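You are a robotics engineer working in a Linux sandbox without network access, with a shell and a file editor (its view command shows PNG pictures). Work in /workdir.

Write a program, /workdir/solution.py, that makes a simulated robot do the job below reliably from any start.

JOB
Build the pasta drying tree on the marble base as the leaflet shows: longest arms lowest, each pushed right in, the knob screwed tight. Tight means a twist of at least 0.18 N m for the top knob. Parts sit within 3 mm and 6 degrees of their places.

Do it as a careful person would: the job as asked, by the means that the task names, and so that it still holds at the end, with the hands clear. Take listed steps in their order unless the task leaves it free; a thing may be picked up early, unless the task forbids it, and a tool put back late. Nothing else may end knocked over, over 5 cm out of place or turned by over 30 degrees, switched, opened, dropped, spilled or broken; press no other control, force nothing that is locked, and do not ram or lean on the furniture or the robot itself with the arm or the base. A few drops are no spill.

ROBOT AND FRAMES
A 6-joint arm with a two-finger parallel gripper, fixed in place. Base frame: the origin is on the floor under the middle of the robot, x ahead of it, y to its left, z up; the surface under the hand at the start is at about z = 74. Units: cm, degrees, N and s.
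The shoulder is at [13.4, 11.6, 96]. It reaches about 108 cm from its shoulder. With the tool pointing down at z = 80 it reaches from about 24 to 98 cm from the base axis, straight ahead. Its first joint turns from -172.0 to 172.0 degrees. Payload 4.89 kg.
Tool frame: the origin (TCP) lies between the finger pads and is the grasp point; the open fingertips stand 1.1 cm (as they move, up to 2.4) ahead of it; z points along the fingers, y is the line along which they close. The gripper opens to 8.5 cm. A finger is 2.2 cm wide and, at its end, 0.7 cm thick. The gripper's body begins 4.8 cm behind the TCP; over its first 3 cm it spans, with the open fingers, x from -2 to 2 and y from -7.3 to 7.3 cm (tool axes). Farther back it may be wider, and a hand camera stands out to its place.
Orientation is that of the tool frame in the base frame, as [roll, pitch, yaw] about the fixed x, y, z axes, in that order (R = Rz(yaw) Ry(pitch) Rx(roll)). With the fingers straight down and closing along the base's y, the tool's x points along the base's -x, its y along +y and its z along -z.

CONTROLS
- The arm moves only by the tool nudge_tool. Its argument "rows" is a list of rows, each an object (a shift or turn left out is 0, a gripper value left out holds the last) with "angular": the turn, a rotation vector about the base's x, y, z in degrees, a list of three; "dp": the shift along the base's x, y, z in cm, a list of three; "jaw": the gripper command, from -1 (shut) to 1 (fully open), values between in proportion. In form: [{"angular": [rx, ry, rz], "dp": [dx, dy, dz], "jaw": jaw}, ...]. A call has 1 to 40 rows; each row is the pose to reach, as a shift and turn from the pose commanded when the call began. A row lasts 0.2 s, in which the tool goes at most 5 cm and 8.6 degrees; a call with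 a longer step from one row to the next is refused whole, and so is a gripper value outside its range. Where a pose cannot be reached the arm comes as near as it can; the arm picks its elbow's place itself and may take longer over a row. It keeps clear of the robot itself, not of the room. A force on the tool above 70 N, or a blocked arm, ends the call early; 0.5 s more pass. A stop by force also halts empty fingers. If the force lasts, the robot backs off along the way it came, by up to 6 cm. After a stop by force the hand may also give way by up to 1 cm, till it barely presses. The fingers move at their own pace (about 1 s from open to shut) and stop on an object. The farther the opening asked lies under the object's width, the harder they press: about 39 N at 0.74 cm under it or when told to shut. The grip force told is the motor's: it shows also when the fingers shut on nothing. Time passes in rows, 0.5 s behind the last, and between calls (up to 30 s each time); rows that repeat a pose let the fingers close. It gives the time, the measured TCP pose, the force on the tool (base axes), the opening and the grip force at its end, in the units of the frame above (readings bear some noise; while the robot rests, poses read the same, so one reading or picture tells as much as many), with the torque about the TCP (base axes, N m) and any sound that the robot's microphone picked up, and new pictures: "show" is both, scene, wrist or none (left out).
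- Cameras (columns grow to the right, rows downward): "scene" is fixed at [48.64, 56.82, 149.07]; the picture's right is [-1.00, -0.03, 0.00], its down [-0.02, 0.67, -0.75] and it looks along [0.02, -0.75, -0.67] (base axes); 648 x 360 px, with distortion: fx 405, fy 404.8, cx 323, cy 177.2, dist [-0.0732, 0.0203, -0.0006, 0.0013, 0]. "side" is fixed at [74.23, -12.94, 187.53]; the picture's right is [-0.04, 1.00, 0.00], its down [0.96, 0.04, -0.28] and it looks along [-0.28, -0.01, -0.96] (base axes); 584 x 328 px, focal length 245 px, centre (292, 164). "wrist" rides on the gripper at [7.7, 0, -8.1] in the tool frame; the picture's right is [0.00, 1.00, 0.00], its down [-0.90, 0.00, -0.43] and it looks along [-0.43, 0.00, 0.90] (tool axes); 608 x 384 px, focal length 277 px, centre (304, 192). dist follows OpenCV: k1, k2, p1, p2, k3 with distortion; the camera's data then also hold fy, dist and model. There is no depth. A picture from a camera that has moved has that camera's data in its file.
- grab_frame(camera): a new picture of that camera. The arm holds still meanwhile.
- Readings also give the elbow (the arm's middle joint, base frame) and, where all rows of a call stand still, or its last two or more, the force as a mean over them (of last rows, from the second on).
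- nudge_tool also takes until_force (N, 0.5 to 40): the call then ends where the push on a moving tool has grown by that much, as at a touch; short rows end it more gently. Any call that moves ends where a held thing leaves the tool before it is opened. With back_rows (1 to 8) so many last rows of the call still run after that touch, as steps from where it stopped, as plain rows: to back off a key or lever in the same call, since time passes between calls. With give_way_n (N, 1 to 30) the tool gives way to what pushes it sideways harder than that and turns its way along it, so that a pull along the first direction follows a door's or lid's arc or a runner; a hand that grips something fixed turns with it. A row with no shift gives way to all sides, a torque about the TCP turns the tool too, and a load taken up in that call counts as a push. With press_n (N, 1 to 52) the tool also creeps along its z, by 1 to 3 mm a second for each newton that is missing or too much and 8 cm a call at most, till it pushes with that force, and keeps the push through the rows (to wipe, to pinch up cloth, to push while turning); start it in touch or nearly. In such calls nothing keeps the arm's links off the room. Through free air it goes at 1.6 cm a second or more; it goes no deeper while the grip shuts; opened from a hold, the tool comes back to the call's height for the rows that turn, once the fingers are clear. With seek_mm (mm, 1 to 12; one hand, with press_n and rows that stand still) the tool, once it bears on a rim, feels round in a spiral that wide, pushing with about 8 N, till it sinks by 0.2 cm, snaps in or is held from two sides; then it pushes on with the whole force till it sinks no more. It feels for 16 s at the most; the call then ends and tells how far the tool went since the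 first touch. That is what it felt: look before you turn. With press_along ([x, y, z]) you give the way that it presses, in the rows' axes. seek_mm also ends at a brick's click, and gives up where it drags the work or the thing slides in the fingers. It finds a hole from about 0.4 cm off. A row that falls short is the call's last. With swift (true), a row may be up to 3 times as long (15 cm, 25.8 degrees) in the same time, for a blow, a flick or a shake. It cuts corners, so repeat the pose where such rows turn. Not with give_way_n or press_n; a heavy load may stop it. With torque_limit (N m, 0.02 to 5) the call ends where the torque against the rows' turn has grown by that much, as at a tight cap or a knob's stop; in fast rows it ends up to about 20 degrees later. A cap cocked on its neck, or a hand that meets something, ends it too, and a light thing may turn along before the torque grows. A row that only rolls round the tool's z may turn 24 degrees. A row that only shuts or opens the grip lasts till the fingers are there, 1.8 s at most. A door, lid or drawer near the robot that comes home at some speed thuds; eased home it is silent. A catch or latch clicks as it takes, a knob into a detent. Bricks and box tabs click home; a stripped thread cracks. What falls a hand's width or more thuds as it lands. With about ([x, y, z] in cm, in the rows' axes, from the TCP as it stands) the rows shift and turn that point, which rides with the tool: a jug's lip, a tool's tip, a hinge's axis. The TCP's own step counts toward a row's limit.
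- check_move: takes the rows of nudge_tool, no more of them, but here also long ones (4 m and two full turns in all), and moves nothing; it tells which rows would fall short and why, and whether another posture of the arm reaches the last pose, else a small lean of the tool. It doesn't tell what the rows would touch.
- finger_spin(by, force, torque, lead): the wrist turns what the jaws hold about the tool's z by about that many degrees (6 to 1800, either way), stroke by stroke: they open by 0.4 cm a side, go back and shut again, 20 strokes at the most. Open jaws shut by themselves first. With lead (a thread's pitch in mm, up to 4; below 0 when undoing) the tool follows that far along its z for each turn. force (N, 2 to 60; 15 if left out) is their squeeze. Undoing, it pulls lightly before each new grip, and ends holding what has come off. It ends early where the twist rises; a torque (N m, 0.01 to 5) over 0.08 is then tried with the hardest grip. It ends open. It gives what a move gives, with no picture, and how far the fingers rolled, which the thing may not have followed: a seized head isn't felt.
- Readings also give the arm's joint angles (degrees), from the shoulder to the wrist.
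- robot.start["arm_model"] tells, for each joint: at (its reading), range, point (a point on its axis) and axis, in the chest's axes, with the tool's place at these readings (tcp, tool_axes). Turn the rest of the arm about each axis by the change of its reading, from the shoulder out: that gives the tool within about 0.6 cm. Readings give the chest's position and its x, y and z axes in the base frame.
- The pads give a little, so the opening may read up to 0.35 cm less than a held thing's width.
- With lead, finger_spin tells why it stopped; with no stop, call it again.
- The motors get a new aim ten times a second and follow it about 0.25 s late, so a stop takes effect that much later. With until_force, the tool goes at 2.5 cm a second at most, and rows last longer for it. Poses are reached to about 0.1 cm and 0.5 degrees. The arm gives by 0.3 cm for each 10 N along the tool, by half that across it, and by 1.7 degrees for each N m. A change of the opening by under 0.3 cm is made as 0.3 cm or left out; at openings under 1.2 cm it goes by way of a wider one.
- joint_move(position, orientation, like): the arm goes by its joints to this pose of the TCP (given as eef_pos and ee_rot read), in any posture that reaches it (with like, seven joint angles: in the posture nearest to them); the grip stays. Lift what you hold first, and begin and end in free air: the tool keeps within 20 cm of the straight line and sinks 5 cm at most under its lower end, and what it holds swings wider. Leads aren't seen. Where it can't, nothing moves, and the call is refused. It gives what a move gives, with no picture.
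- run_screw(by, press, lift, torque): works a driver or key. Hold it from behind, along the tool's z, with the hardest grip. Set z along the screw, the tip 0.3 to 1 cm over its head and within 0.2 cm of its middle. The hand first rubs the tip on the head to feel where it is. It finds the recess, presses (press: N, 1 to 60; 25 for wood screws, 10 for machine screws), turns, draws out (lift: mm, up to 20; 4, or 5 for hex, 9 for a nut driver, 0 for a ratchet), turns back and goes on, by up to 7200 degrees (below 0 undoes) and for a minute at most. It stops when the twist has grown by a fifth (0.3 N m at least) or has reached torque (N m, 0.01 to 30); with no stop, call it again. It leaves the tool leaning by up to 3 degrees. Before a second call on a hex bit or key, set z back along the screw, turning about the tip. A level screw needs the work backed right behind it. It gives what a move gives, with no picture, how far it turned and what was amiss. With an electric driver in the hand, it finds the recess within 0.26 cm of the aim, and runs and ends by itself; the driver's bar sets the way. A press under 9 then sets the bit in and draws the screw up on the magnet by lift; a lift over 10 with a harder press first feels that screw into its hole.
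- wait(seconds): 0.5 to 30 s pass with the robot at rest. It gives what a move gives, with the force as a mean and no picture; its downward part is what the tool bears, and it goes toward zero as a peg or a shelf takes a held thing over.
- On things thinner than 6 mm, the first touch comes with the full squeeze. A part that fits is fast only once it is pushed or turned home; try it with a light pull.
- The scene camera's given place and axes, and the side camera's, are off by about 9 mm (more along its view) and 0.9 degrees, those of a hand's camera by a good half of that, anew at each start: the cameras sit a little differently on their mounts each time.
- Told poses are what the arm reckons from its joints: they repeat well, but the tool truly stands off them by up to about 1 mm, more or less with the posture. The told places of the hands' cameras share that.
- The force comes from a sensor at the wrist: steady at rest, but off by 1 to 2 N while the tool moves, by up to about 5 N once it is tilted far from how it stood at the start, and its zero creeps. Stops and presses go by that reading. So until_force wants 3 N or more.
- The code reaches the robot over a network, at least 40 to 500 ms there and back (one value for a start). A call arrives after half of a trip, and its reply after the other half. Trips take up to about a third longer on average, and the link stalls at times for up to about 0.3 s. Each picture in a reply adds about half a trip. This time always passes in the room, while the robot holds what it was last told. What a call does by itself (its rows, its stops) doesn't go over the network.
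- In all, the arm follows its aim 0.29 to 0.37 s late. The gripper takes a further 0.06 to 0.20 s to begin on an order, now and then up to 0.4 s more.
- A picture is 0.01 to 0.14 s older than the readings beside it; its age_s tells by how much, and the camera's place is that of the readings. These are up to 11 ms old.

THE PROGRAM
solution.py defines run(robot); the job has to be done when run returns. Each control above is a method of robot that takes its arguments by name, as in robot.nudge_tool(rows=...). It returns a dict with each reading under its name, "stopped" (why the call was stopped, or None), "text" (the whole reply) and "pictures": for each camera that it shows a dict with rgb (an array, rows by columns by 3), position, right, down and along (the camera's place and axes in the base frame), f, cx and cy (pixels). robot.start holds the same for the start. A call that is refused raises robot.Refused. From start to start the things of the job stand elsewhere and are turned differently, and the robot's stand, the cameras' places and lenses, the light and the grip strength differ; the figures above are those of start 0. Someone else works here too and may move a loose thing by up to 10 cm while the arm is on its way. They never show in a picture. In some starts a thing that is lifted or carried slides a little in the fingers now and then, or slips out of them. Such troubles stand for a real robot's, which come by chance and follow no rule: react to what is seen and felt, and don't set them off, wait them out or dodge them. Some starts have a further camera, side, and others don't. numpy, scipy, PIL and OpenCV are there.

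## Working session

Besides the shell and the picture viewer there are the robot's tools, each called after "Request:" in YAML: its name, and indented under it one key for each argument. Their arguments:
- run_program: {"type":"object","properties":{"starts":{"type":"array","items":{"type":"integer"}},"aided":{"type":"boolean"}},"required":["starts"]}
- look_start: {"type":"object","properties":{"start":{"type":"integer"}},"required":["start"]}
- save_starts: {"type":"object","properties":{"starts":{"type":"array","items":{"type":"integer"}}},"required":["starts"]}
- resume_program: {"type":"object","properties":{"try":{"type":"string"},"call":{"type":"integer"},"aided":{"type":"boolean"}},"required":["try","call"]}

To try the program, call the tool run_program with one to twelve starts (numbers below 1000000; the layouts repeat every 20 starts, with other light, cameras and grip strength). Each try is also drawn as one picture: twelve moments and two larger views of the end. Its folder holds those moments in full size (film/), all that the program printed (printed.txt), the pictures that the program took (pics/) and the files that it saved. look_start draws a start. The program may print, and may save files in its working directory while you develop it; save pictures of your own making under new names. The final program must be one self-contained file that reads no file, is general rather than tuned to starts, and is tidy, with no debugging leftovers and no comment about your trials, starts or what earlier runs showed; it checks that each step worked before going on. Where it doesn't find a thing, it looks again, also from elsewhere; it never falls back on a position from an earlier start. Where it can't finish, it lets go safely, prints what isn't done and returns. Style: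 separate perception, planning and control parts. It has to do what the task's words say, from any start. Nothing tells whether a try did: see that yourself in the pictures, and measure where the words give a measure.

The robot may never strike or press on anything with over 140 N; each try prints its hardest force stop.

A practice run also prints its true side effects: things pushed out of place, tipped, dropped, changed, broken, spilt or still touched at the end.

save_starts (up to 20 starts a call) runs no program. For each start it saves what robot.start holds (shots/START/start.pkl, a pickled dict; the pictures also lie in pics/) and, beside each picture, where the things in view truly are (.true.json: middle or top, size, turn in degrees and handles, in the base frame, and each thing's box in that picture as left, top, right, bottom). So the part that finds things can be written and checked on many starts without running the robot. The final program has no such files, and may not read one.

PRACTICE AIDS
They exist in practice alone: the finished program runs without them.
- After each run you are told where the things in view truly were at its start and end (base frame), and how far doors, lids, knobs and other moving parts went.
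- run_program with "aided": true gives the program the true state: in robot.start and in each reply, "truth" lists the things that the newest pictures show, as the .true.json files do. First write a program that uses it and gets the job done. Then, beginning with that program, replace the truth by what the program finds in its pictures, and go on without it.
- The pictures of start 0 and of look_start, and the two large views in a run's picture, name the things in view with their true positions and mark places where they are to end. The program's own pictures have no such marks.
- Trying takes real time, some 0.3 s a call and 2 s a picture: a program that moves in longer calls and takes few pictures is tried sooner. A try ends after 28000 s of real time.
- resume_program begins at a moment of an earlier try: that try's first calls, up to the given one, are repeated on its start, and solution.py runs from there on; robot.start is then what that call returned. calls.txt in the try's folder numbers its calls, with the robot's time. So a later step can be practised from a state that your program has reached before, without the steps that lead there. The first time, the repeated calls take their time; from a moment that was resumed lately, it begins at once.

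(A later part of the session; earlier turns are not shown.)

Request:
run_program:
  starts: [1012,1013,1014,1015,1016,1017,1018,1019,1026,1029,1030,1031]

```text
start 1012: the program ran to its end; ended at 1138 s after 423 calls; force stops 0; side effects: none; picture: runs/036_start1012/film.png
truly, at the start (base frame, cm): marble base middle [59.2, -33.1, 88.0], turned 45.0 degrees; long sleeve middle [31.8, -73.0, 79.0], turned 137.0 degrees; pale hub middle [83.7, -32.4, 75.2], turned -96.0 degrees; long arm middle [82.7, -0.4, 76.1], turned -36.0 degrees; long arm middle [38.6, -43.4, 76.1], turned -48.0 degrees; long arm middle [75.2, -10.7, 76.1], turned -36.0 degrees; long arm middle [33.9, -47.7, 76.1], turned -48.0 degrees; short sleeve middle [24.6, -56.9, 75.8], turned -176.0 degrees; dark hub middle [105.8, -2.2, 75.2], turned -97.0 degrees; medium arm middle [79.0, -5.6, 76.1], turned -36.0 degrees; medium arm middle [29.1, -52.0, 76.1], turned -48.0 degrees; medium arm middle [41.0, -41.3, 76.1], turned -48.0 degrees; medium arm middle [77.1, -8.1, 76.1], turned -36.0 degrees; short sleeve middle [52.3, -48.4, 75.8], turned -37.0 degrees; pale hub middle [107.0, -31.9, 75.2], turned 48.0 degrees; short arm middle [73.3, -13.3, 76.1], turned -36.0 degrees
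truly, at the end (base frame, cm): marble base middle [59.2, -33.1, 88.0], turned 45.0 degrees; long sleeve middle [59.2, -33.1, 81.4], turned -161.0 degrees; pale hub middle [59.1, -33.1, 99.6], turned 180.0 degrees; long arm middle [59.1, -24.3, 87.3], turned -90.0 degrees; long arm middle [59.1, -41.9, 87.3], turned -91.0 degrees; long arm middle [68.0, -33.1, 87.3], turned 0.0 degrees; long arm middle [50.4, -33.1, 87.3], turned 180.0 degrees; short sleeve middle [59.1, -33.1, 96.6], turned -157.0 degrees; dark hub middle [59.2, -33.1, 93.6], turned -134.0 degrees; medium arm middle [64.5, -38.2, 93.4], turned -44.0 degrees; medium arm middle [53.8, -28.1, 93.4], turned 137.0 degrees; medium arm middle [54.1, -38.3, 93.4], turned -134.0 degrees; medium arm middle [64.2, -27.7, 93.4], turned 47.0 degrees; short sleeve middle [59.1, -33.1, 90.6], turned -58.0 degrees; pale hub middle [59.2, -33.1, 87.6], turned 0.0 degrees; short arm middle [53.3, -33.1, 99.4], turned -180.0 degrees
The tree is built and its knob is tight.

start 1013: the program ran to its end; ended at 1088 s after 413 calls; force stops 0; side effects: none; picture: runs/036_start1013/film.png
truly, at the start (base frame, cm): marble base middle [55.6, -48.0, 88.0], turned -141.0 degrees; long sleeve middle [15.4, -65.9, 79.0], turned -88.0 degrees; pale hub middle [90.8, -39.4, 75.2], turned -162.0 degrees; long arm middle [72.6, -17.9, 76.1], turned -11.0 degrees; long arm middle [30.4, -52.6, 76.1], turned -52.0 degrees; long arm middle [70.1, -30.5, 76.1], turned -11.0 degrees; long arm middle [25.3, -56.5, 76.1], turned -52.0 degrees; short sleeve middle [33.6, -73.8, 75.8], turned 158.0 degrees; dark hub middle [79.0, -38.0, 75.2], turned -45.0 degrees; medium arm middle [71.3, -24.2,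 76.1], turned -11.0 degrees; medium arm middle [20.3, -60.5, 76.1], turned -52.0 degrees; medium arm middle [32.9, -50.7, 76.1], turned -52.0 degrees; medium arm middle [70.7, -27.3, 76.1], turned -11.0 degrees; short sleeve middle [26.6, -69.4, 75.8], turned 43.0 degrees; pale hub middle [75.5, -58.0, 75.2], turned -148.0 degrees; short arm middle [69.5, -33.6, 76.1], turned -11.0 degrees
truly, at the end (base frame, cm): marble base middle [55.6, -48.0, 88.0], turned -141.0 degrees; long sleeve middle [55.6, -48.1, 81.4], turned 175.0 degrees; pale hub middle [55.6, -48.0, 87.6], turned 174.0 degrees; long arm middle [56.6, -39.2, 87.3], turned 83.0 degrees; long arm middle [46.8, -46.9, 87.3], turned 173.0 degrees; long arm middle [64.3, -48.9, 87.3], turned -6.0 degrees; long arm middle [54.5, -56.7, 87.3], turned -98.0 degrees; short sleeve middle [55.6, -48.0, 90.6], turned 150.0 degrees; dark hub middle [55.6, -48.0, 93.6], turned -51.0 degrees; medium arm middle [60.2, -53.7, 93.4], turned -51.0 degrees; medium arm middle [50.9, -42.5, 93.4], turned 131.0 degrees; medium arm middle [49.9, -52.7, 93.4], turned -141.0 degrees; medium arm middle [61.3, -43.4, 93.4], turned 39.0 degrees; short sleeve middle [55.6, -48.0, 96.6], turned 100.0 degrees; pale hub middle [55.6, -48.0, 99.6], turned -96.0 degrees; short arm middle [56.1, -42.2, 99.4], turned 85.0 degrees
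The tree is built and its knob is tight.

start 1014: the program ran to its end; ended at 1147 s after 440 calls; force stops 0; side effects: none; picture: runs/036_start1014/film.png
truly, at the start (base frame, cm): marble base middle [60.6, -26.7, 88.0], turned -17.0 degrees; long sleeve middle [57.6, -50.2, 79.0], turned 46.0 degrees; pale hub middle [88.7, 4.1, 75.2], turned -114.0 degrees; long arm middle [86.1, -6.0, 76.1], turned -45.0 degrees; long arm middle [41.2, -36.8, 76.1], turned -45.0 degrees; long arm middle [77.1, -15.0, 76.1], turned -45.0 degrees; long arm middle [36.6, -41.3, 76.1], turned -45.0 degrees; short sleeve middle [35.6, -69.3, 75.8], turned 155.0 degrees; dark hub middle [86.3, -33.5, 75.2], turned 30.0 degrees; medium arm middle [81.6, -10.5, 76.1], turned -45.0 degrees; medium arm middle [32.1, -45.8, 76.1], turned -45.0 degrees; medium arm middle [43.4, -34.6, 76.1], turned -45.0 degrees; medium arm middle [79.3, -12.8, 76.1], turned -45.0 degrees; short sleeve middle [48.9, -54.9, 75.8], turned -178.0 degrees; pale hub middle [105.5, -20.6, 75.2], turned -105.0 degrees; short arm middle [74.8, -17.3, 76.1], turned -45.0 degrees
truly, at the end (base frame, cm): marble base middle [60.6, -26.7, 88.0], turned -17.0 degrees; long sleeve middle [60.6, -26.7, 81.4], turned 58.0 degrees; pale hub middle [60.6, -26.7, 99.6], turned -152.0 degrees; long arm middle [68.2, -22.3, 87.3], turned -150.0 degrees; long arm middle [52.8, -30.7, 87.3], turned -153.0 degrees; long arm middle [56.4, -18.9, 87.3], turned -62.0 degrees; long arm middle [64.9, -34.4, 87.3], turned -61.0 degrees; short sleeve middle [60.6, -26.7, 90.6], turned -172.0 degrees; dark hub middle [60.6, -26.7, 93.6], turned 73.0 degrees; medium arm middle [67.6, -28.7,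 93.4], turned -16.0 degrees; medium arm middle [58.6, -33.7, 93.4], turned -106.0 degrees; medium arm middle [53.6, -24.4, 93.4], turned -18.0 degrees; medium arm middle [62.6, -19.7, 93.4], turned -106.0 degrees; short sleeve middle [60.6, -26.7, 96.6], turned -132.0 degrees; pale hub middle [60.6, -26.7, 87.6], turned 28.0 degrees; short arm middle [63.3, -31.8, 99.4], turned -62.0 degrees
The tree is built and its knob is tight.

start 1015: the program ran to its end; ended at 1182 s after 428 calls; force stops 0; side effects: none; picture: runs/036_start1015/film.png
truly, at the start (base frame, cm): marble base middle [65.5, -31.3, 88.0], turned -113.0 degrees; long sleeve middle [12.9, -58.1, 79.0], turned 49.0 degrees; pale hub middle [56.6, -16.9, 75.2], turned 55.0 degrees; long arm middle [83.6, 2.6, 76.1], turned -54.0 degrees; long arm middle [28.7, -46.5, 76.1], turned -45.0 degrees; long arm middle [73.3, -4.8, 76.1], turned -54.0 degrees; long arm middle [24.3, -51.0, 76.1], turned -45.0 degrees; short sleeve middle [18.3, -68.2, 75.8], turned 111.0 degrees; dark hub middle [101.1, -6.9, 75.2], turned -66.0 degrees; medium arm middle [78.5, -1.1, 76.1], turned -54.0 degrees; medium arm middle [19.8, -55.6, 76.1], turned -45.0 degrees; medium arm middle [31.0, -44.2, 76.1], turned -45.0 degrees; medium arm middle [75.9, -3.0, 76.1], turned -54.0 degrees; short sleeve middle [45.4, -30.5, 75.8], turned 114.0 degrees; pale hub middle [89.0, -26.3, 75.2], turned 151.0 degrees; short arm middle [70.7, -6.7, 76.1], turned -54.0 degrees
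truly, at the end (base frame, cm): marble base middle [65.5, -31.3, 88.0], turned -113.0 degrees; long sleeve middle [65.5, -31.4, 81.4], turned -19.0 degrees; pale hub middle [65.5, -31.3, 99.6], turned 22.0 degrees; long arm middle [62.0, -23.2, 87.3], turned -67.0 degrees; long arm middle [57.3, -34.5, 87.3], turned -159.0 degrees; long arm middle [73.6, -27.8, 87.3], turned -156.0 degrees; long arm middle [68.7, -39.5, 87.4], turned -69.0 degrees; short sleeve middle [65.5, -31.3, 90.6], turned -39.0 degrees; dark hub middle [65.5, -31.3, 93.6], turned 67.0 degrees; medium arm middle [58.7, -28.4, 93.4], turned 157.0 degrees; medium arm middle [72.2, -34.2, 93.4], turned 157.0 degrees; medium arm middle [62.6, -38.0, 93.4], turned -114.0 degrees; medium arm middle [68.3, -24.5, 93.4], turned 67.0 degrees; short sleeve middle [65.5, -31.3, 96.6], turned 119.0 degrees; pale hub middle [65.5, -31.3, 87.6], turned 113.0 degrees; short arm middle [63.2, -25.9, 99.4], turned -67.0 degrees
Setback: the pale hub is not where it was.
The tree is built and its knob is tight.

start 1016: the program ran to its end; ended at 1259 s after 417 calls; force stops 0; side effects: none; picture: runs/036_start1016/film.png
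truly, at the start (base frame, cm): marble base middle [61.5, -44.5, 88.0], turned 47.0 degrees; long sleeve middle [32.0, -80.9, 79.0], turned 103.0 degrees; pale hub middle [74.6, -59.6, 75.2], turned 70.0 degrees; long arm middle [83.4, -7.1, 76.1], turned -31.0 degrees; long arm middle [37.3, -54.1, 76.1], turned -36.0 degrees; long arm middle [76.9, -18.1, 76.1], turned -31.0 degrees; long arm middle [33.5, -59.3, 76.1], turned -36.0 degrees; short sleeve middle [48.0, -38.8, 75.8], turned -21.0 degrees; dark hub middle [68.8, -27.6, 75.2], turned 143.0 degrees; medium arm middle [80.1, -12.6, 76.1], turned -31.0 degrees; medium arm middle [29.7, -64.5, 76.1], turned -36.0 degrees; medium arm middle [39.2, -51.6, 76.1], turned -36.0 degrees; medium arm middle [78.5, -15.4, 76.1], turned -31.0 degrees; short sleeve middle [50.3, -52.3, 75.8], turned 128.0 degrees; pale hub middle [86.8, -36.5, 75.2], turned 132.0 degrees; short arm middle [75.2, -20.9, 76.1], turned -31.0 degrees
truly, at the end (base frame, cm): marble base middle [61.5, -44.5, 88.0], turned 47.0 degrees; long sleeve middle [61.5, -44.4, 81.4], turned 138.0 degrees; pale hub middle [61.5, -44.4, 87.6], turned 92.0 degrees; long arm middle [61.1, -35.6, 87.3], turned -87.0 degrees; long arm middle [52.7, -44.8, 87.3], turned -178.0 degrees; long arm middle [61.7, -53.2, 87.3], turned -89.0 degrees; long arm middle [70.3, -44.3, 87.3], turned 0.0 degrees; short sleeve middle [61.5, -44.5, 96.6], turned -20.0 degrees; dark hub middle [61.5, -44.5, 93.6], turned 134.0 degrees; medium arm middle [56.4, -39.2, 93.4], turned 135.0 degrees; medium arm middle [66.8, -39.4, 93.4], turned 44.0 degrees; medium arm middle [56.2, -49.5, 93.4], turned -137.0 degrees; medium arm middle [66.6, -49.7, 93.4], turned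 -46.0 degrees; short sleeve middle [61.5, -44.5, 90.6], turned 105.0 degrees; pale hub middle [61.5, -44.4, 99.6], turned 92.0 degrees; short arm middle [67.3, -44.2, 99.4], turned 3.0 degrees
The tree is built and its knob is tight.

start 1017: the program ran to its end; ended at 1125 s after 424 calls; force stops 0; side effects: none; picture: runs/036_start1017/film.png
truly, at the start (base frame, cm): marble base middle [58.2, -26.1, 88.0], turned -133.0 degrees; long sleeve middle [22.7, -54.2, 79.0], turned -114.0 degrees; pale hub middle [109.7, 0.2, 75.2], turned 59.0 degrees; long arm middle [88.3, 4.9, 76.1], turned -27.0 degrees; long arm middle [33.7, -36.8, 76.1], turned -49.0 degrees; long arm middle [82.4, -6.5, 76.1], turned -27.0 degrees; long arm middle [28.9, -41.0, 76.1], turned -49.0 degrees; short sleeve middle [14.7, -49.2, 75.8], turned 144.0 degrees; dark hub middle [70.3, -13.3, 75.2], turned 123.0 degrees; medium arm middle [85.4, -0.8, 76.1], turned -27.0 degrees; medium arm middle [24.0, -45.2, 76.1], turned -49.0 degrees; medium arm middle [36.2, -34.8, 76.1], turned -49.0 degrees; medium arm middle [83.9, -3.6, 76.1], turned -27.0 degrees; short sleeve middle [41.7, -22.3, 75.8], turned 171.0 degrees; pale hub middle [86.8, -28.5, 75.2], turned 111.0 degrees; short arm middle [80.9, -9.3, 76.1], turned -27.0 degrees
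truly, at the end (base frame, cm): marble base middle [58.2, -26.1, 88.0], turned -133.0 degrees; long sleeve middle [58.2, -26.2, 81.4], turned -143.0 degrees; pale hub middle [58.2, -26.1, 87.6], turned 92.0 degrees; long arm middle [57.8, -17.3, 87.3], turned -88.0 degrees; long arm middle [58.5, -34.9, 87.3], turned -88.0 degrees; long arm middle [49.4, -26.4, 87.3], turned -179.0 degrees; long arm middle [67.0, -25.7, 87.3], turned 3.0 degrees; short sleeve middle [58.2, -26.1, 90.6], turned 150.0 degrees; dark hub middle [58.2, -26.1, 93.6], turned 48.0 degrees; medium arm middle [52.7, -21.3, 93.4], turned 139.0 degrees; medium arm middle [63.2, -20.8, 93.4], turned 47.0 degrees; medium arm middle [53.2, -31.5, 93.4], turned -133.0 degrees; medium arm middle [63.7, -31.0, 93.4], turned -42.0 degrees; short sleeve middle [58.2, -26.1, 96.6], turned -168.0 degrees; pale hub middle [58.2, -26.1, 99.6], turned -178.0 degrees; short arm middle [52.4, -26.3, 99.4], turned -179.0 degrees
The tree is built and its knob is tight.

start 1018: the program ran to its end; ended at 1267 s after 424 calls; force stops 0; side effects: none; picture: runs/036_start1018/film.png
truly, at the start (base frame, cm): marble base middle [55.0, -42.0, 88.0], turned -141.0 degrees; long sleeve middle [41.5, -48.7, 79.0], turned -54.0 degrees; pale hub middle [78.3, -41.4, 75.2], turned 150.0 degrees; long arm middle [76.7, -6.1, 76.1], turned -45.0 degrees; long arm middle [24.3, -53.2, 76.1], turned -36.0 degrees; long arm middle [67.7, -15.2, 76.1], turned -45.0 degrees; long arm middle [20.5, -58.4, 76.1], turned -36.0 degrees; short sleeve middle [15.7, -72.2, 75.8], turned -11.0 degrees; dark hub middle [46.7, -28.4, 75.2], turned 165.0 degrees; medium arm middle [72.2, -10.7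, 76.1], turned -45.0 degrees; medium arm middle [16.7, -63.5, 76.1], turned -36.0 degrees; medium arm middle [26.1, -50.6, 76.1], turned -36.0 degrees; medium arm middle [69.9, -12.9, 76.1], turned -45.0 degrees; short sleeve middle [45.6, -52.1, 75.8], turned -152.0 degrees; pale hub middle [86.2, -3.3, 75.2], turned -20.0 degrees; short arm middle [65.4, -17.4, 76.1], turned -45.0 degrees
truly, at the end (base frame, cm): marble base middle [55.0, -42.0, 88.0], turned -141.0 degrees; long sleeve middle [55.0, -42.0, 81.4], turned -14.0 degrees; pale hub middle [55.0, -42.0, 87.6], turned 174.0 degrees; long arm middle [54.0, -50.8, 87.3], turned -97.0 degrees; long arm middle [63.8, -42.9, 87.3], turned -6.0 degrees; long arm middle [46.2, -41.1, 87.3], turned 174.0 degrees; long arm middle [56.0, -33.3, 87.3], turned 84.0 degrees; short sleeve middle [55.0, -42.0, 90.6], turned -45.0 degrees; dark hub middle [55.0, -42.0, 93.6], turned 131.0 degrees; medium arm middle [50.4, -36.4, 93.4], turned 129.0 degrees; medium arm middle [60.6, -37.3, 93.4], turned 40.0 degrees; medium arm middle [49.5, -46.8, 93.4], turned -139.0 degrees; medium arm middle [59.8, -47.6, 93.4], turned -49.0 degrees; short sleeve middle [55.0, -42.0, 96.6], turned -177.0 degrees; pale hub middle [55.0, -42.0, 99.6], turned 83.0 degrees; short arm middle [55.6, -36.2, 99.4], turned -96.0 degrees
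Setback: the medium arm is not where it was.
The tree is built and its knob is tight.

start 1019: the program ran to its end; ended at 1172 s after 415 calls; force stops 0; side effects: none; picture: runs/036_start1019/film.png
truly, at the start (base frame, cm): marble base middle [60.3, -32.8, 88.0], turned -133.0 degrees; long sleeve middle [41.7, -67.8, 79.0], turned -141.0 degrees; pale hub middle [71.7, -47.4, 75.2], turned -17.0 degrees; long arm middle [81.2, -10.8, 76.1], turned -51.0 degrees; long arm middle [34.1, -49.7, 76.1], turned -41.0 degrees; long arm middle [71.2, -18.9, 76.1], turned -51.0 degrees; long arm middle [29.9, -54.5, 76.1], turned -41.0 degrees; short sleeve middle [27.7, -69.4, 75.8], turned -84.0 degrees; dark hub middle [92.0, -7.1, 75.2], turned -42.0 degrees; medium arm middle [76.2, -14.8, 76.1], turned -51.0 degrees; medium arm middle [25.7, -59.4, 76.1], turned -41.0 degrees; medium arm middle [36.2, -47.3, 76.1], turned -41.0 degrees; medium arm middle [73.7, -16.9, 76.1], turned -51.0 degrees; short sleeve middle [23.1, -76.3, 75.8], turned 14.0 degrees; pale hub middle [91.4, -25.3, 75.2], turned -88.0 degrees; short arm middle [68.7, -20.9, 76.1], turned -51.0 degrees
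truly, at the end (base frame, cm): marble base middle [60.3, -32.8, 88.0], turned -133.0 degrees; long sleeve middle [60.3, -32.9, 81.4], turned -99.0 degrees; pale hub middle [60.3, -32.8, 99.6], turned 2.0 degrees; long arm middle [60.5, -41.6, 87.3], turned 91.0 degrees; long arm middle [51.5, -33.0, 87.3], turned -179.0 degrees; long arm middle [60.0, -24.0, 87.3], turned -88.0 degrees; long arm middle [69.2, -32.6, 87.3], turned 1.0 degrees; short sleeve middle [60.3, -32.8, 96.6], turned -43.0 degrees; dark hub middle [60.3, -32.8, 93.6], turned 47.0 degrees; medium arm middle [65.7, -37.8, 93.4], turned 137.0 degrees; medium arm middle [55.1, -27.7, 93.4], turned 136.0 degrees; medium arm middle [55.4, -38.2, 93.4], turned -133.0 degrees; medium arm middle [65.4, -27.5, 93.4], turned -133.0 degrees; short sleeve middle [60.3, -32.8, 90.6], turned 105.0 degrees; pale hub middle [60.3, -32.8, 87.6], turned -88.0 degrees; short arm middle [66.1, -32.8, 99.4], turned 180.0 degrees
The tree is built and its knob is tight.

start 1026: the program ran to its end; ended at 1111 s after 429 calls; force stops 0; side effects: none; picture: runs/036_start1026/film.png
truly, at the start (base frame, cm): marble base middle [49.3, -45.4, 88.0], turned -41.0 degrees; long sleeve middle [35.3, -51.4, 79.0], turned -93.0 degrees; pale hub middle [65.3, -38.2, 75.2], turned -34.0 degrees; long arm middle [83.9, -22.4, 76.1], turned -62.0 degrees; long arm middle [30.4, -63.3, 76.1], turned -33.0 degrees; long arm middle [72.6, -28.4, 76.1], turned -62.0 degrees; long arm middle [26.9, -68.7, 76.1], turned -33.0 degrees; short sleeve middle [32.3, -83.4, 75.8], turned -77.0 degrees; dark hub middle [69.2, -47.6, 75.2], turned -10.0 degrees; medium arm middle [78.3, -25.4, 76.1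], turned -62.0 degrees; medium arm middle [23.4, -74.0, 76.1], turned -33.0 degrees; medium arm middle [32.1, -60.6, 76.1], turned -33.0 degrees; medium arm middle [75.4, -26.9, 76.1], turned -62.0 degrees; short sleeve middle [24.3, -89.9, 75.8], turned 160.0 degrees; pale hub middle [100.7, -25.8, 75.2], turned 98.0 degrees; short arm middle [69.8, -29.9, 76.1], turned -62.0 degrees
truly, at the end (base frame, cm): marble base middle [49.3, -45.4, 88.0], turned -41.0 degrees; long sleeve middle [49.3, -45.5, 81.4], turned -81.0 degrees; pale hub middle [49.3, -45.4, 99.6], turned -177.0 degrees; long arm middle [48.7, -36.6, 87.3], turned -86.0 degrees; long arm middle [49.7, -54.2, 87.3], turned -88.0 degrees; long arm middle [58.1, -44.9, 87.3], turned 3.0 degrees; long arm middle [40.5, -45.9, 87.3], turned -177.0 degrees; short sleeve middle [49.3, -45.4, 96.6], turned -24.0 degrees; dark hub middle [49.3, -45.4, 93.6], turned -41.0 degrees; medium arm middle [54.7, -50.3, 93.4], turned -42.0 degrees; medium arm middle [43.8, -40.5, 93.4], turned 138.0 degrees; medium arm middle [44.4, -50.8, 93.4], turned -132.0 degrees; medium arm middle [54.2, -40.0, 93.4], turned 48.0 degrees; short sleeve middle [49.2, -45.4, 90.6], turned -177.0 degrees; pale hub middle [49.3, -45.4, 87.6], turned 94.0 degrees; short arm middle [55.1, -45.1, 99.4], turned 3.0 degrees
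Setback: no knob was found within reach.
The tree is built and its knob is tight.

start 1029: the program ran to its end; ended at 1282 s after 450 calls; force stops 0; side effects: none; picture: runs/036_start1029/film.png
truly, at the start (base frame, cm): marble base middle [59.6, -39.4, 88.0], turned 124.0 degrees; long sleeve middle [12.8, -71.3, 79.0], turned -53.0 degrees; pale hub middle [44.6, -31.3, 75.2], turned -152.0 degrees; long arm middle [80.6, -4.2, 76.1], turned -46.0 degrees; long arm middle [31.5, -54.9, 76.1], turned -49.0 degrees; long arm middle [71.4, -13.1, 76.1], turned -46.0 degrees; long arm middle [26.7, -59.1, 76.1], turned -49.0 degrees; short sleeve middle [44.4, -55.7, 75.8], turned 175.0 degrees; dark hub middle [79.6, -23.5, 75.2], turned -123.0 degrees; medium arm middle [76.0, -8.6, 76.1], turned -46.0 degrees; medium arm middle [21.9, -63.3, 76.1], turned -49.0 degrees; medium arm middle [34.0, -52.8, 76.1], turned -49.0 degrees; medium arm middle [73.7, -10.9, 76.1], turned -46.0 degrees; short sleeve middle [36.6, -38.1, 75.8], turned -66.0 degrees; pale hub middle [73.6, -30.9, 75.2], turned -75.0 degrees; short arm middle [69.1, -15.3, 76.1], turned -46.0 degrees
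truly, at the end (base frame, cm): marble base middle [59.6, -39.4, 88.0], turned 124.0 degrees; long sleeve middle [59.5, -39.4, 81.4], turned -3.0 degrees; pale hub middle [59.5, -39.4, 99.6], turned 169.0 degrees; long arm middle [57.8, -48.1, 87.3], turned -102.0 degrees; long arm middle [61.2, -30.7, 87.3], turned 80.0 degrees; long arm middle [50.9, -37.9, 87.3], turned 170.0 degrees; long arm middle [68.2, -41.2, 87.3], turned -12.0 degrees; short sleeve middle [59.6, -39.4, 90.6], turned 155.0 degrees; dark hub middle [59.6, -39.4, 93.6], turned -146.0 degrees; medium arm middle [55.6, -33.3, 93.4], turned -58.0 degrees; medium arm middle [63.5, -45.6, 93.4], turned -58.0 degrees; medium arm middle [65.7, -35.4, 93.4], turned 33.0 degrees; medium arm middle [53.6, -43.6, 93.4], turned -145.0 degrees; short sleeve middle [59.6, -39.4, 96.6], turned -101.0 degrees; pale hub middle [59.6, -39.4, 87.6], turned 79.0 degrees; short arm middle [60.6, -33.7, 99.4], turned -100.0 degrees
Setback: the pale hub does not sit where it belongs.
The tree is built and its knob is tight.

start 1030: the program ran to its end; ended at 1161 s after 448 calls; force stops 0; side effects: none; picture: runs/036_start1030/film.png
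truly, at the start (base frame, cm): marble base middle [52.4, -46.9, 88.0], turned -29.0 degrees; long sleeve middle [34.1, -50.3, 79.0], turned -130.0 degrees; pale hub middle [79.3, -59.3, 75.2], turned -155.0 degrees; long arm middle [88.5, -8.9, 76.1], turned -37.0 degrees; long arm middle [31.7, -62.9, 76.1], turned -32.0 degrees; long arm middle [80.7, -19.1, 76.1], turned -37.0 degrees; long arm middle [28.2, -68.3, 76.1], turned -32.0 degrees; short sleeve middle [48.4, -65.9, 75.8], turned -158.0 degrees; dark hub middle [67.9, -29.4, 75.2], turned -180.0 degrees; medium arm middle [84.6, -14.0, 76.1], turned -37.0 degrees; medium arm middle [24.8, -73.7, 76.1], turned -32.0 degrees; medium arm middle [33.4, -60.2, 76.1], turned -32.0 degrees; medium arm middle [82.7, -16.5, 76.1], turned -37.0 degrees; short sleeve middle [38.1, -79.9, 75.8], turned -61.0 degrees; pale hub middle [88.6, -31.1, 75.2], turned 75.0 degrees; short arm middle [78.8, -21.6, 76.1], turned -37.0 degrees
truly, at the end (base frame, cm): marble base middle [52.4, -46.9, 88.0], turned -29.0 degrees; long sleeve middle [52.4, -46.9, 81.4], turned -135.0 degrees; pale hub middle [52.4, -46.8, 87.6], turned -74.0 degrees; long arm middle [50.0, -38.4, 87.3], turned -74.0 degrees; long arm middle [60.9, -44.5, 87.3], turned 16.0 degrees; long arm middle [54.8, -55.3, 87.3], turned -75.0 degrees; long arm middle [43.9, -49.1, 87.3], turned -165.0 degrees; short sleeve middle [52.4, -46.9, 96.6], turned -174.0 degrees; dark hub middle [52.4, -46.9, 93.6], turned 61.0 degrees; medium arm middle [58.8, -50.4, 93.4], turned -29.0 degrees; medium arm middle [55.9, -40.5, 93.4], turned 60.0 degrees; medium arm middle [48.8, -53.2, 93.4], turned -120.0 degrees; medium arm middle [46.0, -43.2, 93.4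], turned 150.0 degrees; short sleeve middle [52.4, -46.9, 90.6], turned -3.0 degrees; pale hub middle [52.4, -46.8, 99.6], turned 16.0 degrees; short arm middle [53.8, -52.5, 99.4], turned -76.0 degrees
Setback: the arm fell short of its aim.
The tree is built and its knob is tight.

start 1031: the program ran to its end; ended at 1194 s after 441 calls; force stops 0; side effects: none; picture: runs/036_start1031/film.png
truly, at the start (base frame, cm): marble base middle [65.7, -29.7, 88.0], turned 46.0 degrees; long sleeve middle [56.0, -38.4, 79.0], turned 73.0 degrees; pale hub middle [90.6, -24.1, 75.2], turned 146.0 degrees; long arm middle [80.8, -3.9, 76.1], turned -19.0 degrees; long arm middle [40.3, -51.4, 76.1], turned -50.0 degrees; long arm middle [76.7, -16.0, 76.1], turned -19.0 degrees; long arm middle [35.4, -55.6, 76.1], turned -50.0 degrees; short sleeve middle [45.6, -41.7, 75.8], turned 175.0 degrees; dark hub middle [82.9, -42.8, 75.2], turned 66.0 degrees; medium arm middle [78.8, -10.0, 76.1], turned -19.0 degrees; medium arm middle [30.5, -59.7, 76.1], turned -50.0 degrees; medium arm middle [42.7, -49.4, 76.1], turned -50.0 degrees; medium arm middle [77.8, -13.0, 76.1], turned -19.0 degrees; short sleeve middle [75.5, -39.4, 75.8], turned 120.0 degrees; pale hub middle [105.5, -0.9, 75.2], turned 7.0 degrees; short arm middle [75.7, -19.1, 76.1], turned -19.0 degrees
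truly, at the end (base frame, cm): marble base middle [65.7, -29.7, 88.0], turned 46.0 degrees; long sleeve middle [65.7, -29.7, 81.4], turned 73.0 degrees; pale hub middle [65.7, -29.8, 99.6], turned 91.0 degrees; long arm middle [74.6, -29.8, 87.3], turned 0.0 degrees; long arm middle [65.7, -20.9, 87.3], turned 91.0 degrees; long arm middle [65.9, -38.6, 87.3], turned -89.0 degrees; long arm middle [57.0, -30.0, 87.3], turned 2.0 degrees; short sleeve middle [65.8, -29.8, 96.6], turned -148.0 degrees; dark hub middle [65.8, -29.7, 93.6], turned 135.0 degrees; medium arm middle [70.8, -35.0, 93.4], turned -47.0 degrees; medium arm middle [60.7, -24.5, 93.4], turned 134.0 degrees; medium arm middle [60.6, -34.9, 93.4], turned -135.0 degrees; medium arm middle [70.9, -24.6, 93.4], turned 45.0 degrees; short sleeve middle [65.7, -29.7, 90.6], turned 162.0 degrees; pale hub middle [65.8, -29.8, 87.6], turned 1.0 degrees; short arm middle [71.6, -29.7, 99.4], turned -179.0 degrees
The tree is built and its knob is tight.
```

```bash
cd /workdir && ls && wc -l src/*.py
```

```text
dev
ed.py
env.py
fake.py
gt.pkl
lc.py
lg.py
mk.sh
ortho.py
ortho2.py
pics
reg.sh
runs
shots
solution.py
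src
src_019
src_024
src_026
src_033
src_036
start0
t.py
t10.py
t11.py
t12.py
t13.py
t14.py
t15.py
t16.py
t17.py
t18.py
t19.py
t2.py
t20.py
t21.py
t22.py
t23.py
t24.py
t25.py
t26.py
t27.py
t28.py
t29.py
t3.py
t30.py
t31.py
t32.py
t33.py
t34.py
t35.py
t36.py
t37.py
t38.py
t39.py
t4.py
t40.py
t41.py
t42.py
t43.py
t44.py
t45.py
t46.py
t47.py
t48.py
t49.py
t5.py
t50.py
t51.py
t52.py
t53.py
t54.py
t55.py
t56.py
t6.py
t7.py
t8.py
t9.py
t_kin.py
t_plan.py
tr.py
v
vw.py
   125 src/a0_base.py
   129 src/a1_things.py
   111 src/a2_see.py
   276 src/a2b_fit.py
    58 src/a2bb_rod.py
   274 src/a2c_find.py
   166 src/a3_plan.py
   365 src/a3b_grasp.py
   160 src/a4_control.py
   518 src/a5_job.py
  2182 total
```

```bash
cd /workdir && ls tries 2>/dev/null | tail -30; cat lc.py; cat lg.py
```

```text
from lg import *
def compact(r):
    L=getlog(r);N=notes(r);line='';out=[]
    def flush():
        nonlocal line
        if line: out.append(line)
        line=''
    ev=sorted([(c,1,i,(name,args,res)) for i,(c,name,args,res) in enumerate(N)]+[(i,0,0,x) for i,x in enumerate(L) if i])
    for c,t,_,e in ev:
        if t==0:
            n,k,x=e
            if 'refused' in x: line+=' REFUSED'
            elif n=='finger_spin': line+=f" spin[{x['fingers rolled']:.0f} {(x['stopped'] or '')[:60]}]"
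            elif k.get('until_force')==3: line+='.'
            elif k.get('seek_mm'): line+=' SEEK'
            elif x['stopped'] and 'changed by as much' not in x['stopped']: line+=f" STOP{c}[{x['stopped'][:60]}]"
            continue
        name,args,res=e
        if name in('>step','>explore','>inspect','>put_down'): flush();line=f"{c} {L[c][2].get('time_s',0):.0f}s {name[1:]} {args[0] if name=='>step' else ''}"
        elif name[0]=='!': line+=f' !!{c}:{args}'
        elif name=='fit_held':
            o=offset(args[0][1],res) if res is not None else np.full(6,9.);line+=f" H({f3(o[:3])},{o[4]:.1f})"
        elif name=='fit_resting':
            o=offset(args[0][0][2],res[1])
            if np.linalg.norm(o[:3])>.3 or np.nanmin(res[2][:2])<.7: line+=f" L({f3(o[:3],1)}|{f3(res[2],1)})"
        elif name in('fit_hub','fit_on_rod'):
            o=offset(args[0][0]['rod']@args[0][1][2],res[1]);line+=f" F({f3(o[:3])},{o[5]:.1f}|{f3(res[2][1:],1)})"
        elif name in('<probe','<find_hole'): line+=' x' if res is None else f' P{res:.2f}'
        elif name=='plan_rescue': line+=' RESCUE' if res else ' norescue'
        elif name=='<seen_lack': line+=' S-' if res is None else f' S{res:.2f}'
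        elif name=='<push_on': line+=f' PUSH{res:.2f}'
        elif name=='<push_home' and not res: line+=' DOUBT'
        elif name=='<slide_down' and not res: line+=' UNFELT'
        elif name in('find_parts','find_fallen'): line+=f' {len(res)}/{len(args[0][1])}'
    flush();out.append(f'end {len(L)} calls {L[-1][2].get("time_s",0):.0f}s')
    return out
if __name__=='__main__':
    for r in sys.argv[1:]:
        print('==',r)
        for l in compact(r): print(l)
from env import *
def notes(r): return pickle.load(open(f'/workdir/runs/{r}/notes.pkl','rb'))
def f3(v,n=2): return ' '.join(f'{x:.{n}f}' for x in np.ravel(v))
def show(r,a=0,b=9999,calls=True):
    L=getlog(r);N=notes(r)
    for i in range(a,min(b+1,len(L))):
        n,k,x=L[i]
        if calls and i:
            o=' '.join(f'{q}={k[q]}' for q in k if q not in('rows','show','press_along'))
            w=k.get('rows',[{}]);d=w[-1].get('dp',(0,0,0))
            if 'refused' in x: print(i,'REFUSED',x['refused'])
            else: print(i,f"{x['time_s']:.0f}s",'look' if k.get('show') else f"{len(w)}r[{f3(d,1)}] {o}",'@',f3(x['eef_pos']),'F',f3(x['force'],1),f"w{x['grip_width']:.2f}",(x['stopped'] or '')[:70])
        for c,name,args,res in N:
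            if c!=i: continue
            if name[0]=='!': print('   ',name,args)
            elif name[0]=='>':
                if name in('>step','>explore','>inspect'): print('   ',name,args[0] if args else '')
            elif name[0]=='<':
                if name in('<find_hole','<probe','<push_on','<seen_lack','<slide_down','<push_home'): print('   ',name,res)
            elif name=='fit': print('   ',name,args[0][0],f3(offset(args[0][1],res[1])),'|',f3(res[2]))
            elif name=='fit_held': print('   ',name,args[0][0],res is not None and f3(offset(args[0][1],res)))
            elif name in('fit_hub','fit_on_rod','fit_in_socket'): print('   ',name,f3(offset(args[0][0]['rod']@args[0][1][2],res[1])),'|',f3(res[2]))
            elif name=='fit_resting': print('   ',name,f3(offset(args[0][0][2],res[1])),'|',f3(res[2]))
            elif name=='fit_rod': print('   ',name,None if res is None else f3(offset(args[0][0],res)))
            elif name=='find_parts': print('   ',name,len(res),'of',len(args[0][1]))
            elif name.startswith('plan') and i>31: print('   ',name,res and f"tilt {np.degrees(np.arccos(-(res[2]@res[3])[2,2].clip(-1,1))):.0f} roll {np.degrees(np.arcsin((res[4]@res[3])[2,1])):.0f} cost {res[5]:.1f}")
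import functools
@functools.lru_cache
def cam(r):
    c=[x[3]['cam'] for x in notes(r) if x[1][0]=='>'][-1];return HandCamera(*c)
def view(r,i,L=None):
    x=(L or getlog(r))[i][2];v=View(x['pictures']['wrist'],cam(r),x['grip_width']);v.call=i;return v
K={k.name:k for k in LEAFLET_STEPS}
def mksite(d):
    s=Site(Solid(*d['table'][1:]),d['leaflet'],d['rod']);s.loose=[Part(K[p[1]],p[2]) for p in d['loose']];s.built=[Part(K[p[1]],p[2]) for p in d['built']];s.racks=[Solid(*r[1:]) for r in d['racks']];return s
def blob(r,call,name='>step'):
    import base64
    x=[x for x in notes(r) if x[1]==name and x[0]==call][0];return f"_BLOB={base64.b64encode(pickle.dumps(x[3])).decode()!r}\n_ARGS={base64.b64encode(pickle.dumps(x[2])).decode()!r}\n"
if __name__=='__main__': show(sys.argv[1],*map(int,sys.argv[2:]))
```

```bash
cd /workdir && python lc.py 036_start1030 036_start1026
```

```text
== 036_start1030
0 0s explore  19/19 H(-0.02 0.03 -0.00,-0.0)
40 100s put_down 
45 110s step long sleeve H(0.06 0.01 -0.02,0.1) F(0.01 -0.05 0.00,-0.0|0.9 0.9)
65 162s step pale hub H(0.01 0.02 -0.07,-0.0) F(-0.01 0.03 0.01,0.5|0.9 1.0)
86 221s step long arm H(-0.00 -0.01 -0.05,-0.0) F(0.02 0.06 -0.00,-0.3|0.9 0.8). P0.02 S-0.00
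106 263s step long arm H(0.00 0.01 0.09,0.0) F(0.01 0.06 0.00,-0.5|0.9 1.0). P-0.08 S0.05
124 302s step long arm H(0.00 0.00 0.08,0.0) F(-0.00 0.05 0.01,-0.7|0.9 1.0). P-0.01 S0.15
142 337s step long arm H(0.00 -0.00 0.03,-0.0) F(0.04 0.05 -0.00,-0.6|0.8 1.0). P-0.12 S0.09
160 373s step short sleeve H(0.01 -0.01 -0.12,-0.0) F(0.00 0.03 0.02,-0.0|0.7 0.9)
179 416s step dark hub H(0.00 0.01 -0.02,-0.0) F(0.01 0.00 -0.04,-0.1|0.5 1.0)
198 465s step medium arm H(0.00 -0.01 0.05,0.0) F(0.04 0.03 -0.04,0.3|0.7 0.9). P-0.04 S0.09
216 499s step medium arm H(0.00 0.00 0.10,0.0) F(0.01 0.05 -0.03,0.2|0.7 1.0). P-0.07 S0.03
234 535s step medium arm H(0.00 0.02 0.04,0.0) F(-0.02 -0.03 -0.03,0.7|1.0 0.9). P0.01 S0.10
253 574s step medium arm H(0.00 0.00 0.04,0.0) F(0.03 -0.01 -0.02,0.5|0.6 1.0). P-0.10 S0.14
272 611s step short sleeve H(0.04 0.04 -0.05,0.1) F(-0.01 -0.02 0.00,-0.0|1.0 0.9)
291 654s step pale hub !!304:the arm fell short of its aim
306 696s put_down 
311 706s explore  6/6
328 738s step pale hub H(0.01 0.01 0.01,-0.1) F(0.00 0.02 -0.02,-0.8|0.9 0.7)
348 790s step short arm H(0.00 0.00 0.08,0.0) F(0.03 0.02 -0.07,0.5|0.8 0.9). P-0.11 S0.03
366 827s step short arm H(0.00 0.00 0.00,0.0) F(0.08 0.01 -0.07,0.6|0.8 1.0). P-0.04 S-0.01
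384 863s step short arm H(0.00 -0.01 0.07,0.0) F(0.12 0.03 -0.03,0.9|0.8 1.0). P-0.12 S-0.04
402 901s step short arm H(0.00 -0.00 0.04,0.0) F(0.04 0.04 -0.06,0.6|0.9 1.0). P-0.11 S0.04
420 939s step knob H(-0.09 -0.01 0.00,-0.3). P0.01 spin[1000 ] spin[900 ] spin[278 the twist at the wrist rose to the torque asked for]
438 1133s inspect  S0.05 S0.04 S0.08 S0.09 S0.14 S0.00 S0.07 S0.05 S0.10 S0.08 S-0.05 S0.02
end 449 calls 1161s
== 036_start1026
0 0s explore  19/19
32 62s step long sleeve H(0.04 -0.02 -0.02,0.0) F(-0.00 0.00 0.01,-0.0|1.0 0.9)
52 130s step pale hub H(0.05 -0.00 -0.11,0.1) F(-0.01 -0.03 -0.04,-0.3|0.9 1.0)
71 178s step long arm H(0.00 0.01 0.04,0.0) F(-0.05 -0.01 -0.04,-0.1|0.9 0.9). P-0.05 S0.03
90 218s step long arm H(-0.00 0.00 0.01,-0.0) F(0.01 0.06 -0.02,0.0|0.9 0.9).. P0.01 S0.14
111 259s step long arm H(-0.00 0.02 0.01,-0.0) F(-0.03 0.03 -0.01,0.9|0.9 1.0). P-0.10 S0.08
129 293s step long arm H(-0.00 0.02 0.02,-0.0) F(-0.08 0.02 0.01,0.8|0.8 1.0). P-0.12 S0.03
147 329s step short sleeve H(0.05 -0.02 -0.05,0.0) F(-0.06 0.02 -0.10,-0.0|0.6 0.7)
166 372s step dark hub H(0.04 -0.00 -0.05,0.0) F(-0.02 -0.00 -0.09,0.4|0.8 1.0)
185 416s step medium arm H(0.00 -0.00 0.04,0.0) F(0.01 0.02 -0.04,-0.8|0.8 0.9). P-0.05 S0.04
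203 453s step medium arm H(-0.00 0.03 -0.02,0.0) F(-0.04 0.05 -0.05,0.3|0.7 1.0). P-0.08 S0.06
221 487s step medium arm H(-0.00 0.03 0.01,0.0) F(-0.04 -0.01 -0.04,0.2|0.9 1.0). P-0.07 S0.05
240 528s step medium arm H(0.00 0.01 -0.01,-0.0) F(0.00 0.01 -0.02,-0.4|0.5 1.0). P-0.07 S0.03
258 564s step short sleeve H(0.05 -0.04 -0.05,0.1) F(-0.03 0.00 -0.00,-0.0|0.7 0.8)
278 608s step pale hub H(0.05 0.04 -0.06,-0.0) F(-0.00 0.02 -0.02,0.0|0.9 nan)
297 657s step short arm H(0.00 0.02 0.00,0.0) F(0.06 0.07 -0.05,0.1|0.7 1.0). P-0.12 S0.01
315 692s step short arm H(0.00 0.03 0.06,0.0) F(-0.01 0.02 -0.11,0.2|0.9 1.0). P-0.06 S0.06
333 730s step short arm H(0.00 -0.00 0.04,0.0) F(0.01 0.03 -0.08,0.7|0.8 1.0). P-0.11 S-0.01
352 771s step short arm H(0.00 0.00 0.00,0.0) F(0.05 0.02 -0.04,0.7|0.8 1.0). P-0.10 S-0.04
370 807s step knob !!370:no knob was found within reach
370 807s explore  1/1 H(0.00 0.00 -0.00,0.0)
396 871s put_down 
401 881s step knob H(-0.07 -0.05 0.00,-0.3). P-0.01 spin[900 ] spin[900 ] spin[383 the twist at the wrist rose to the torque asked for]
419 1083s inspect  S0.11 S0.06 S0.14 S-0.10 S0.00 S0.08 S0.03 S0.03 S0.04 S0.05 S0.01 S0.03
end 430 calls 1111s
```

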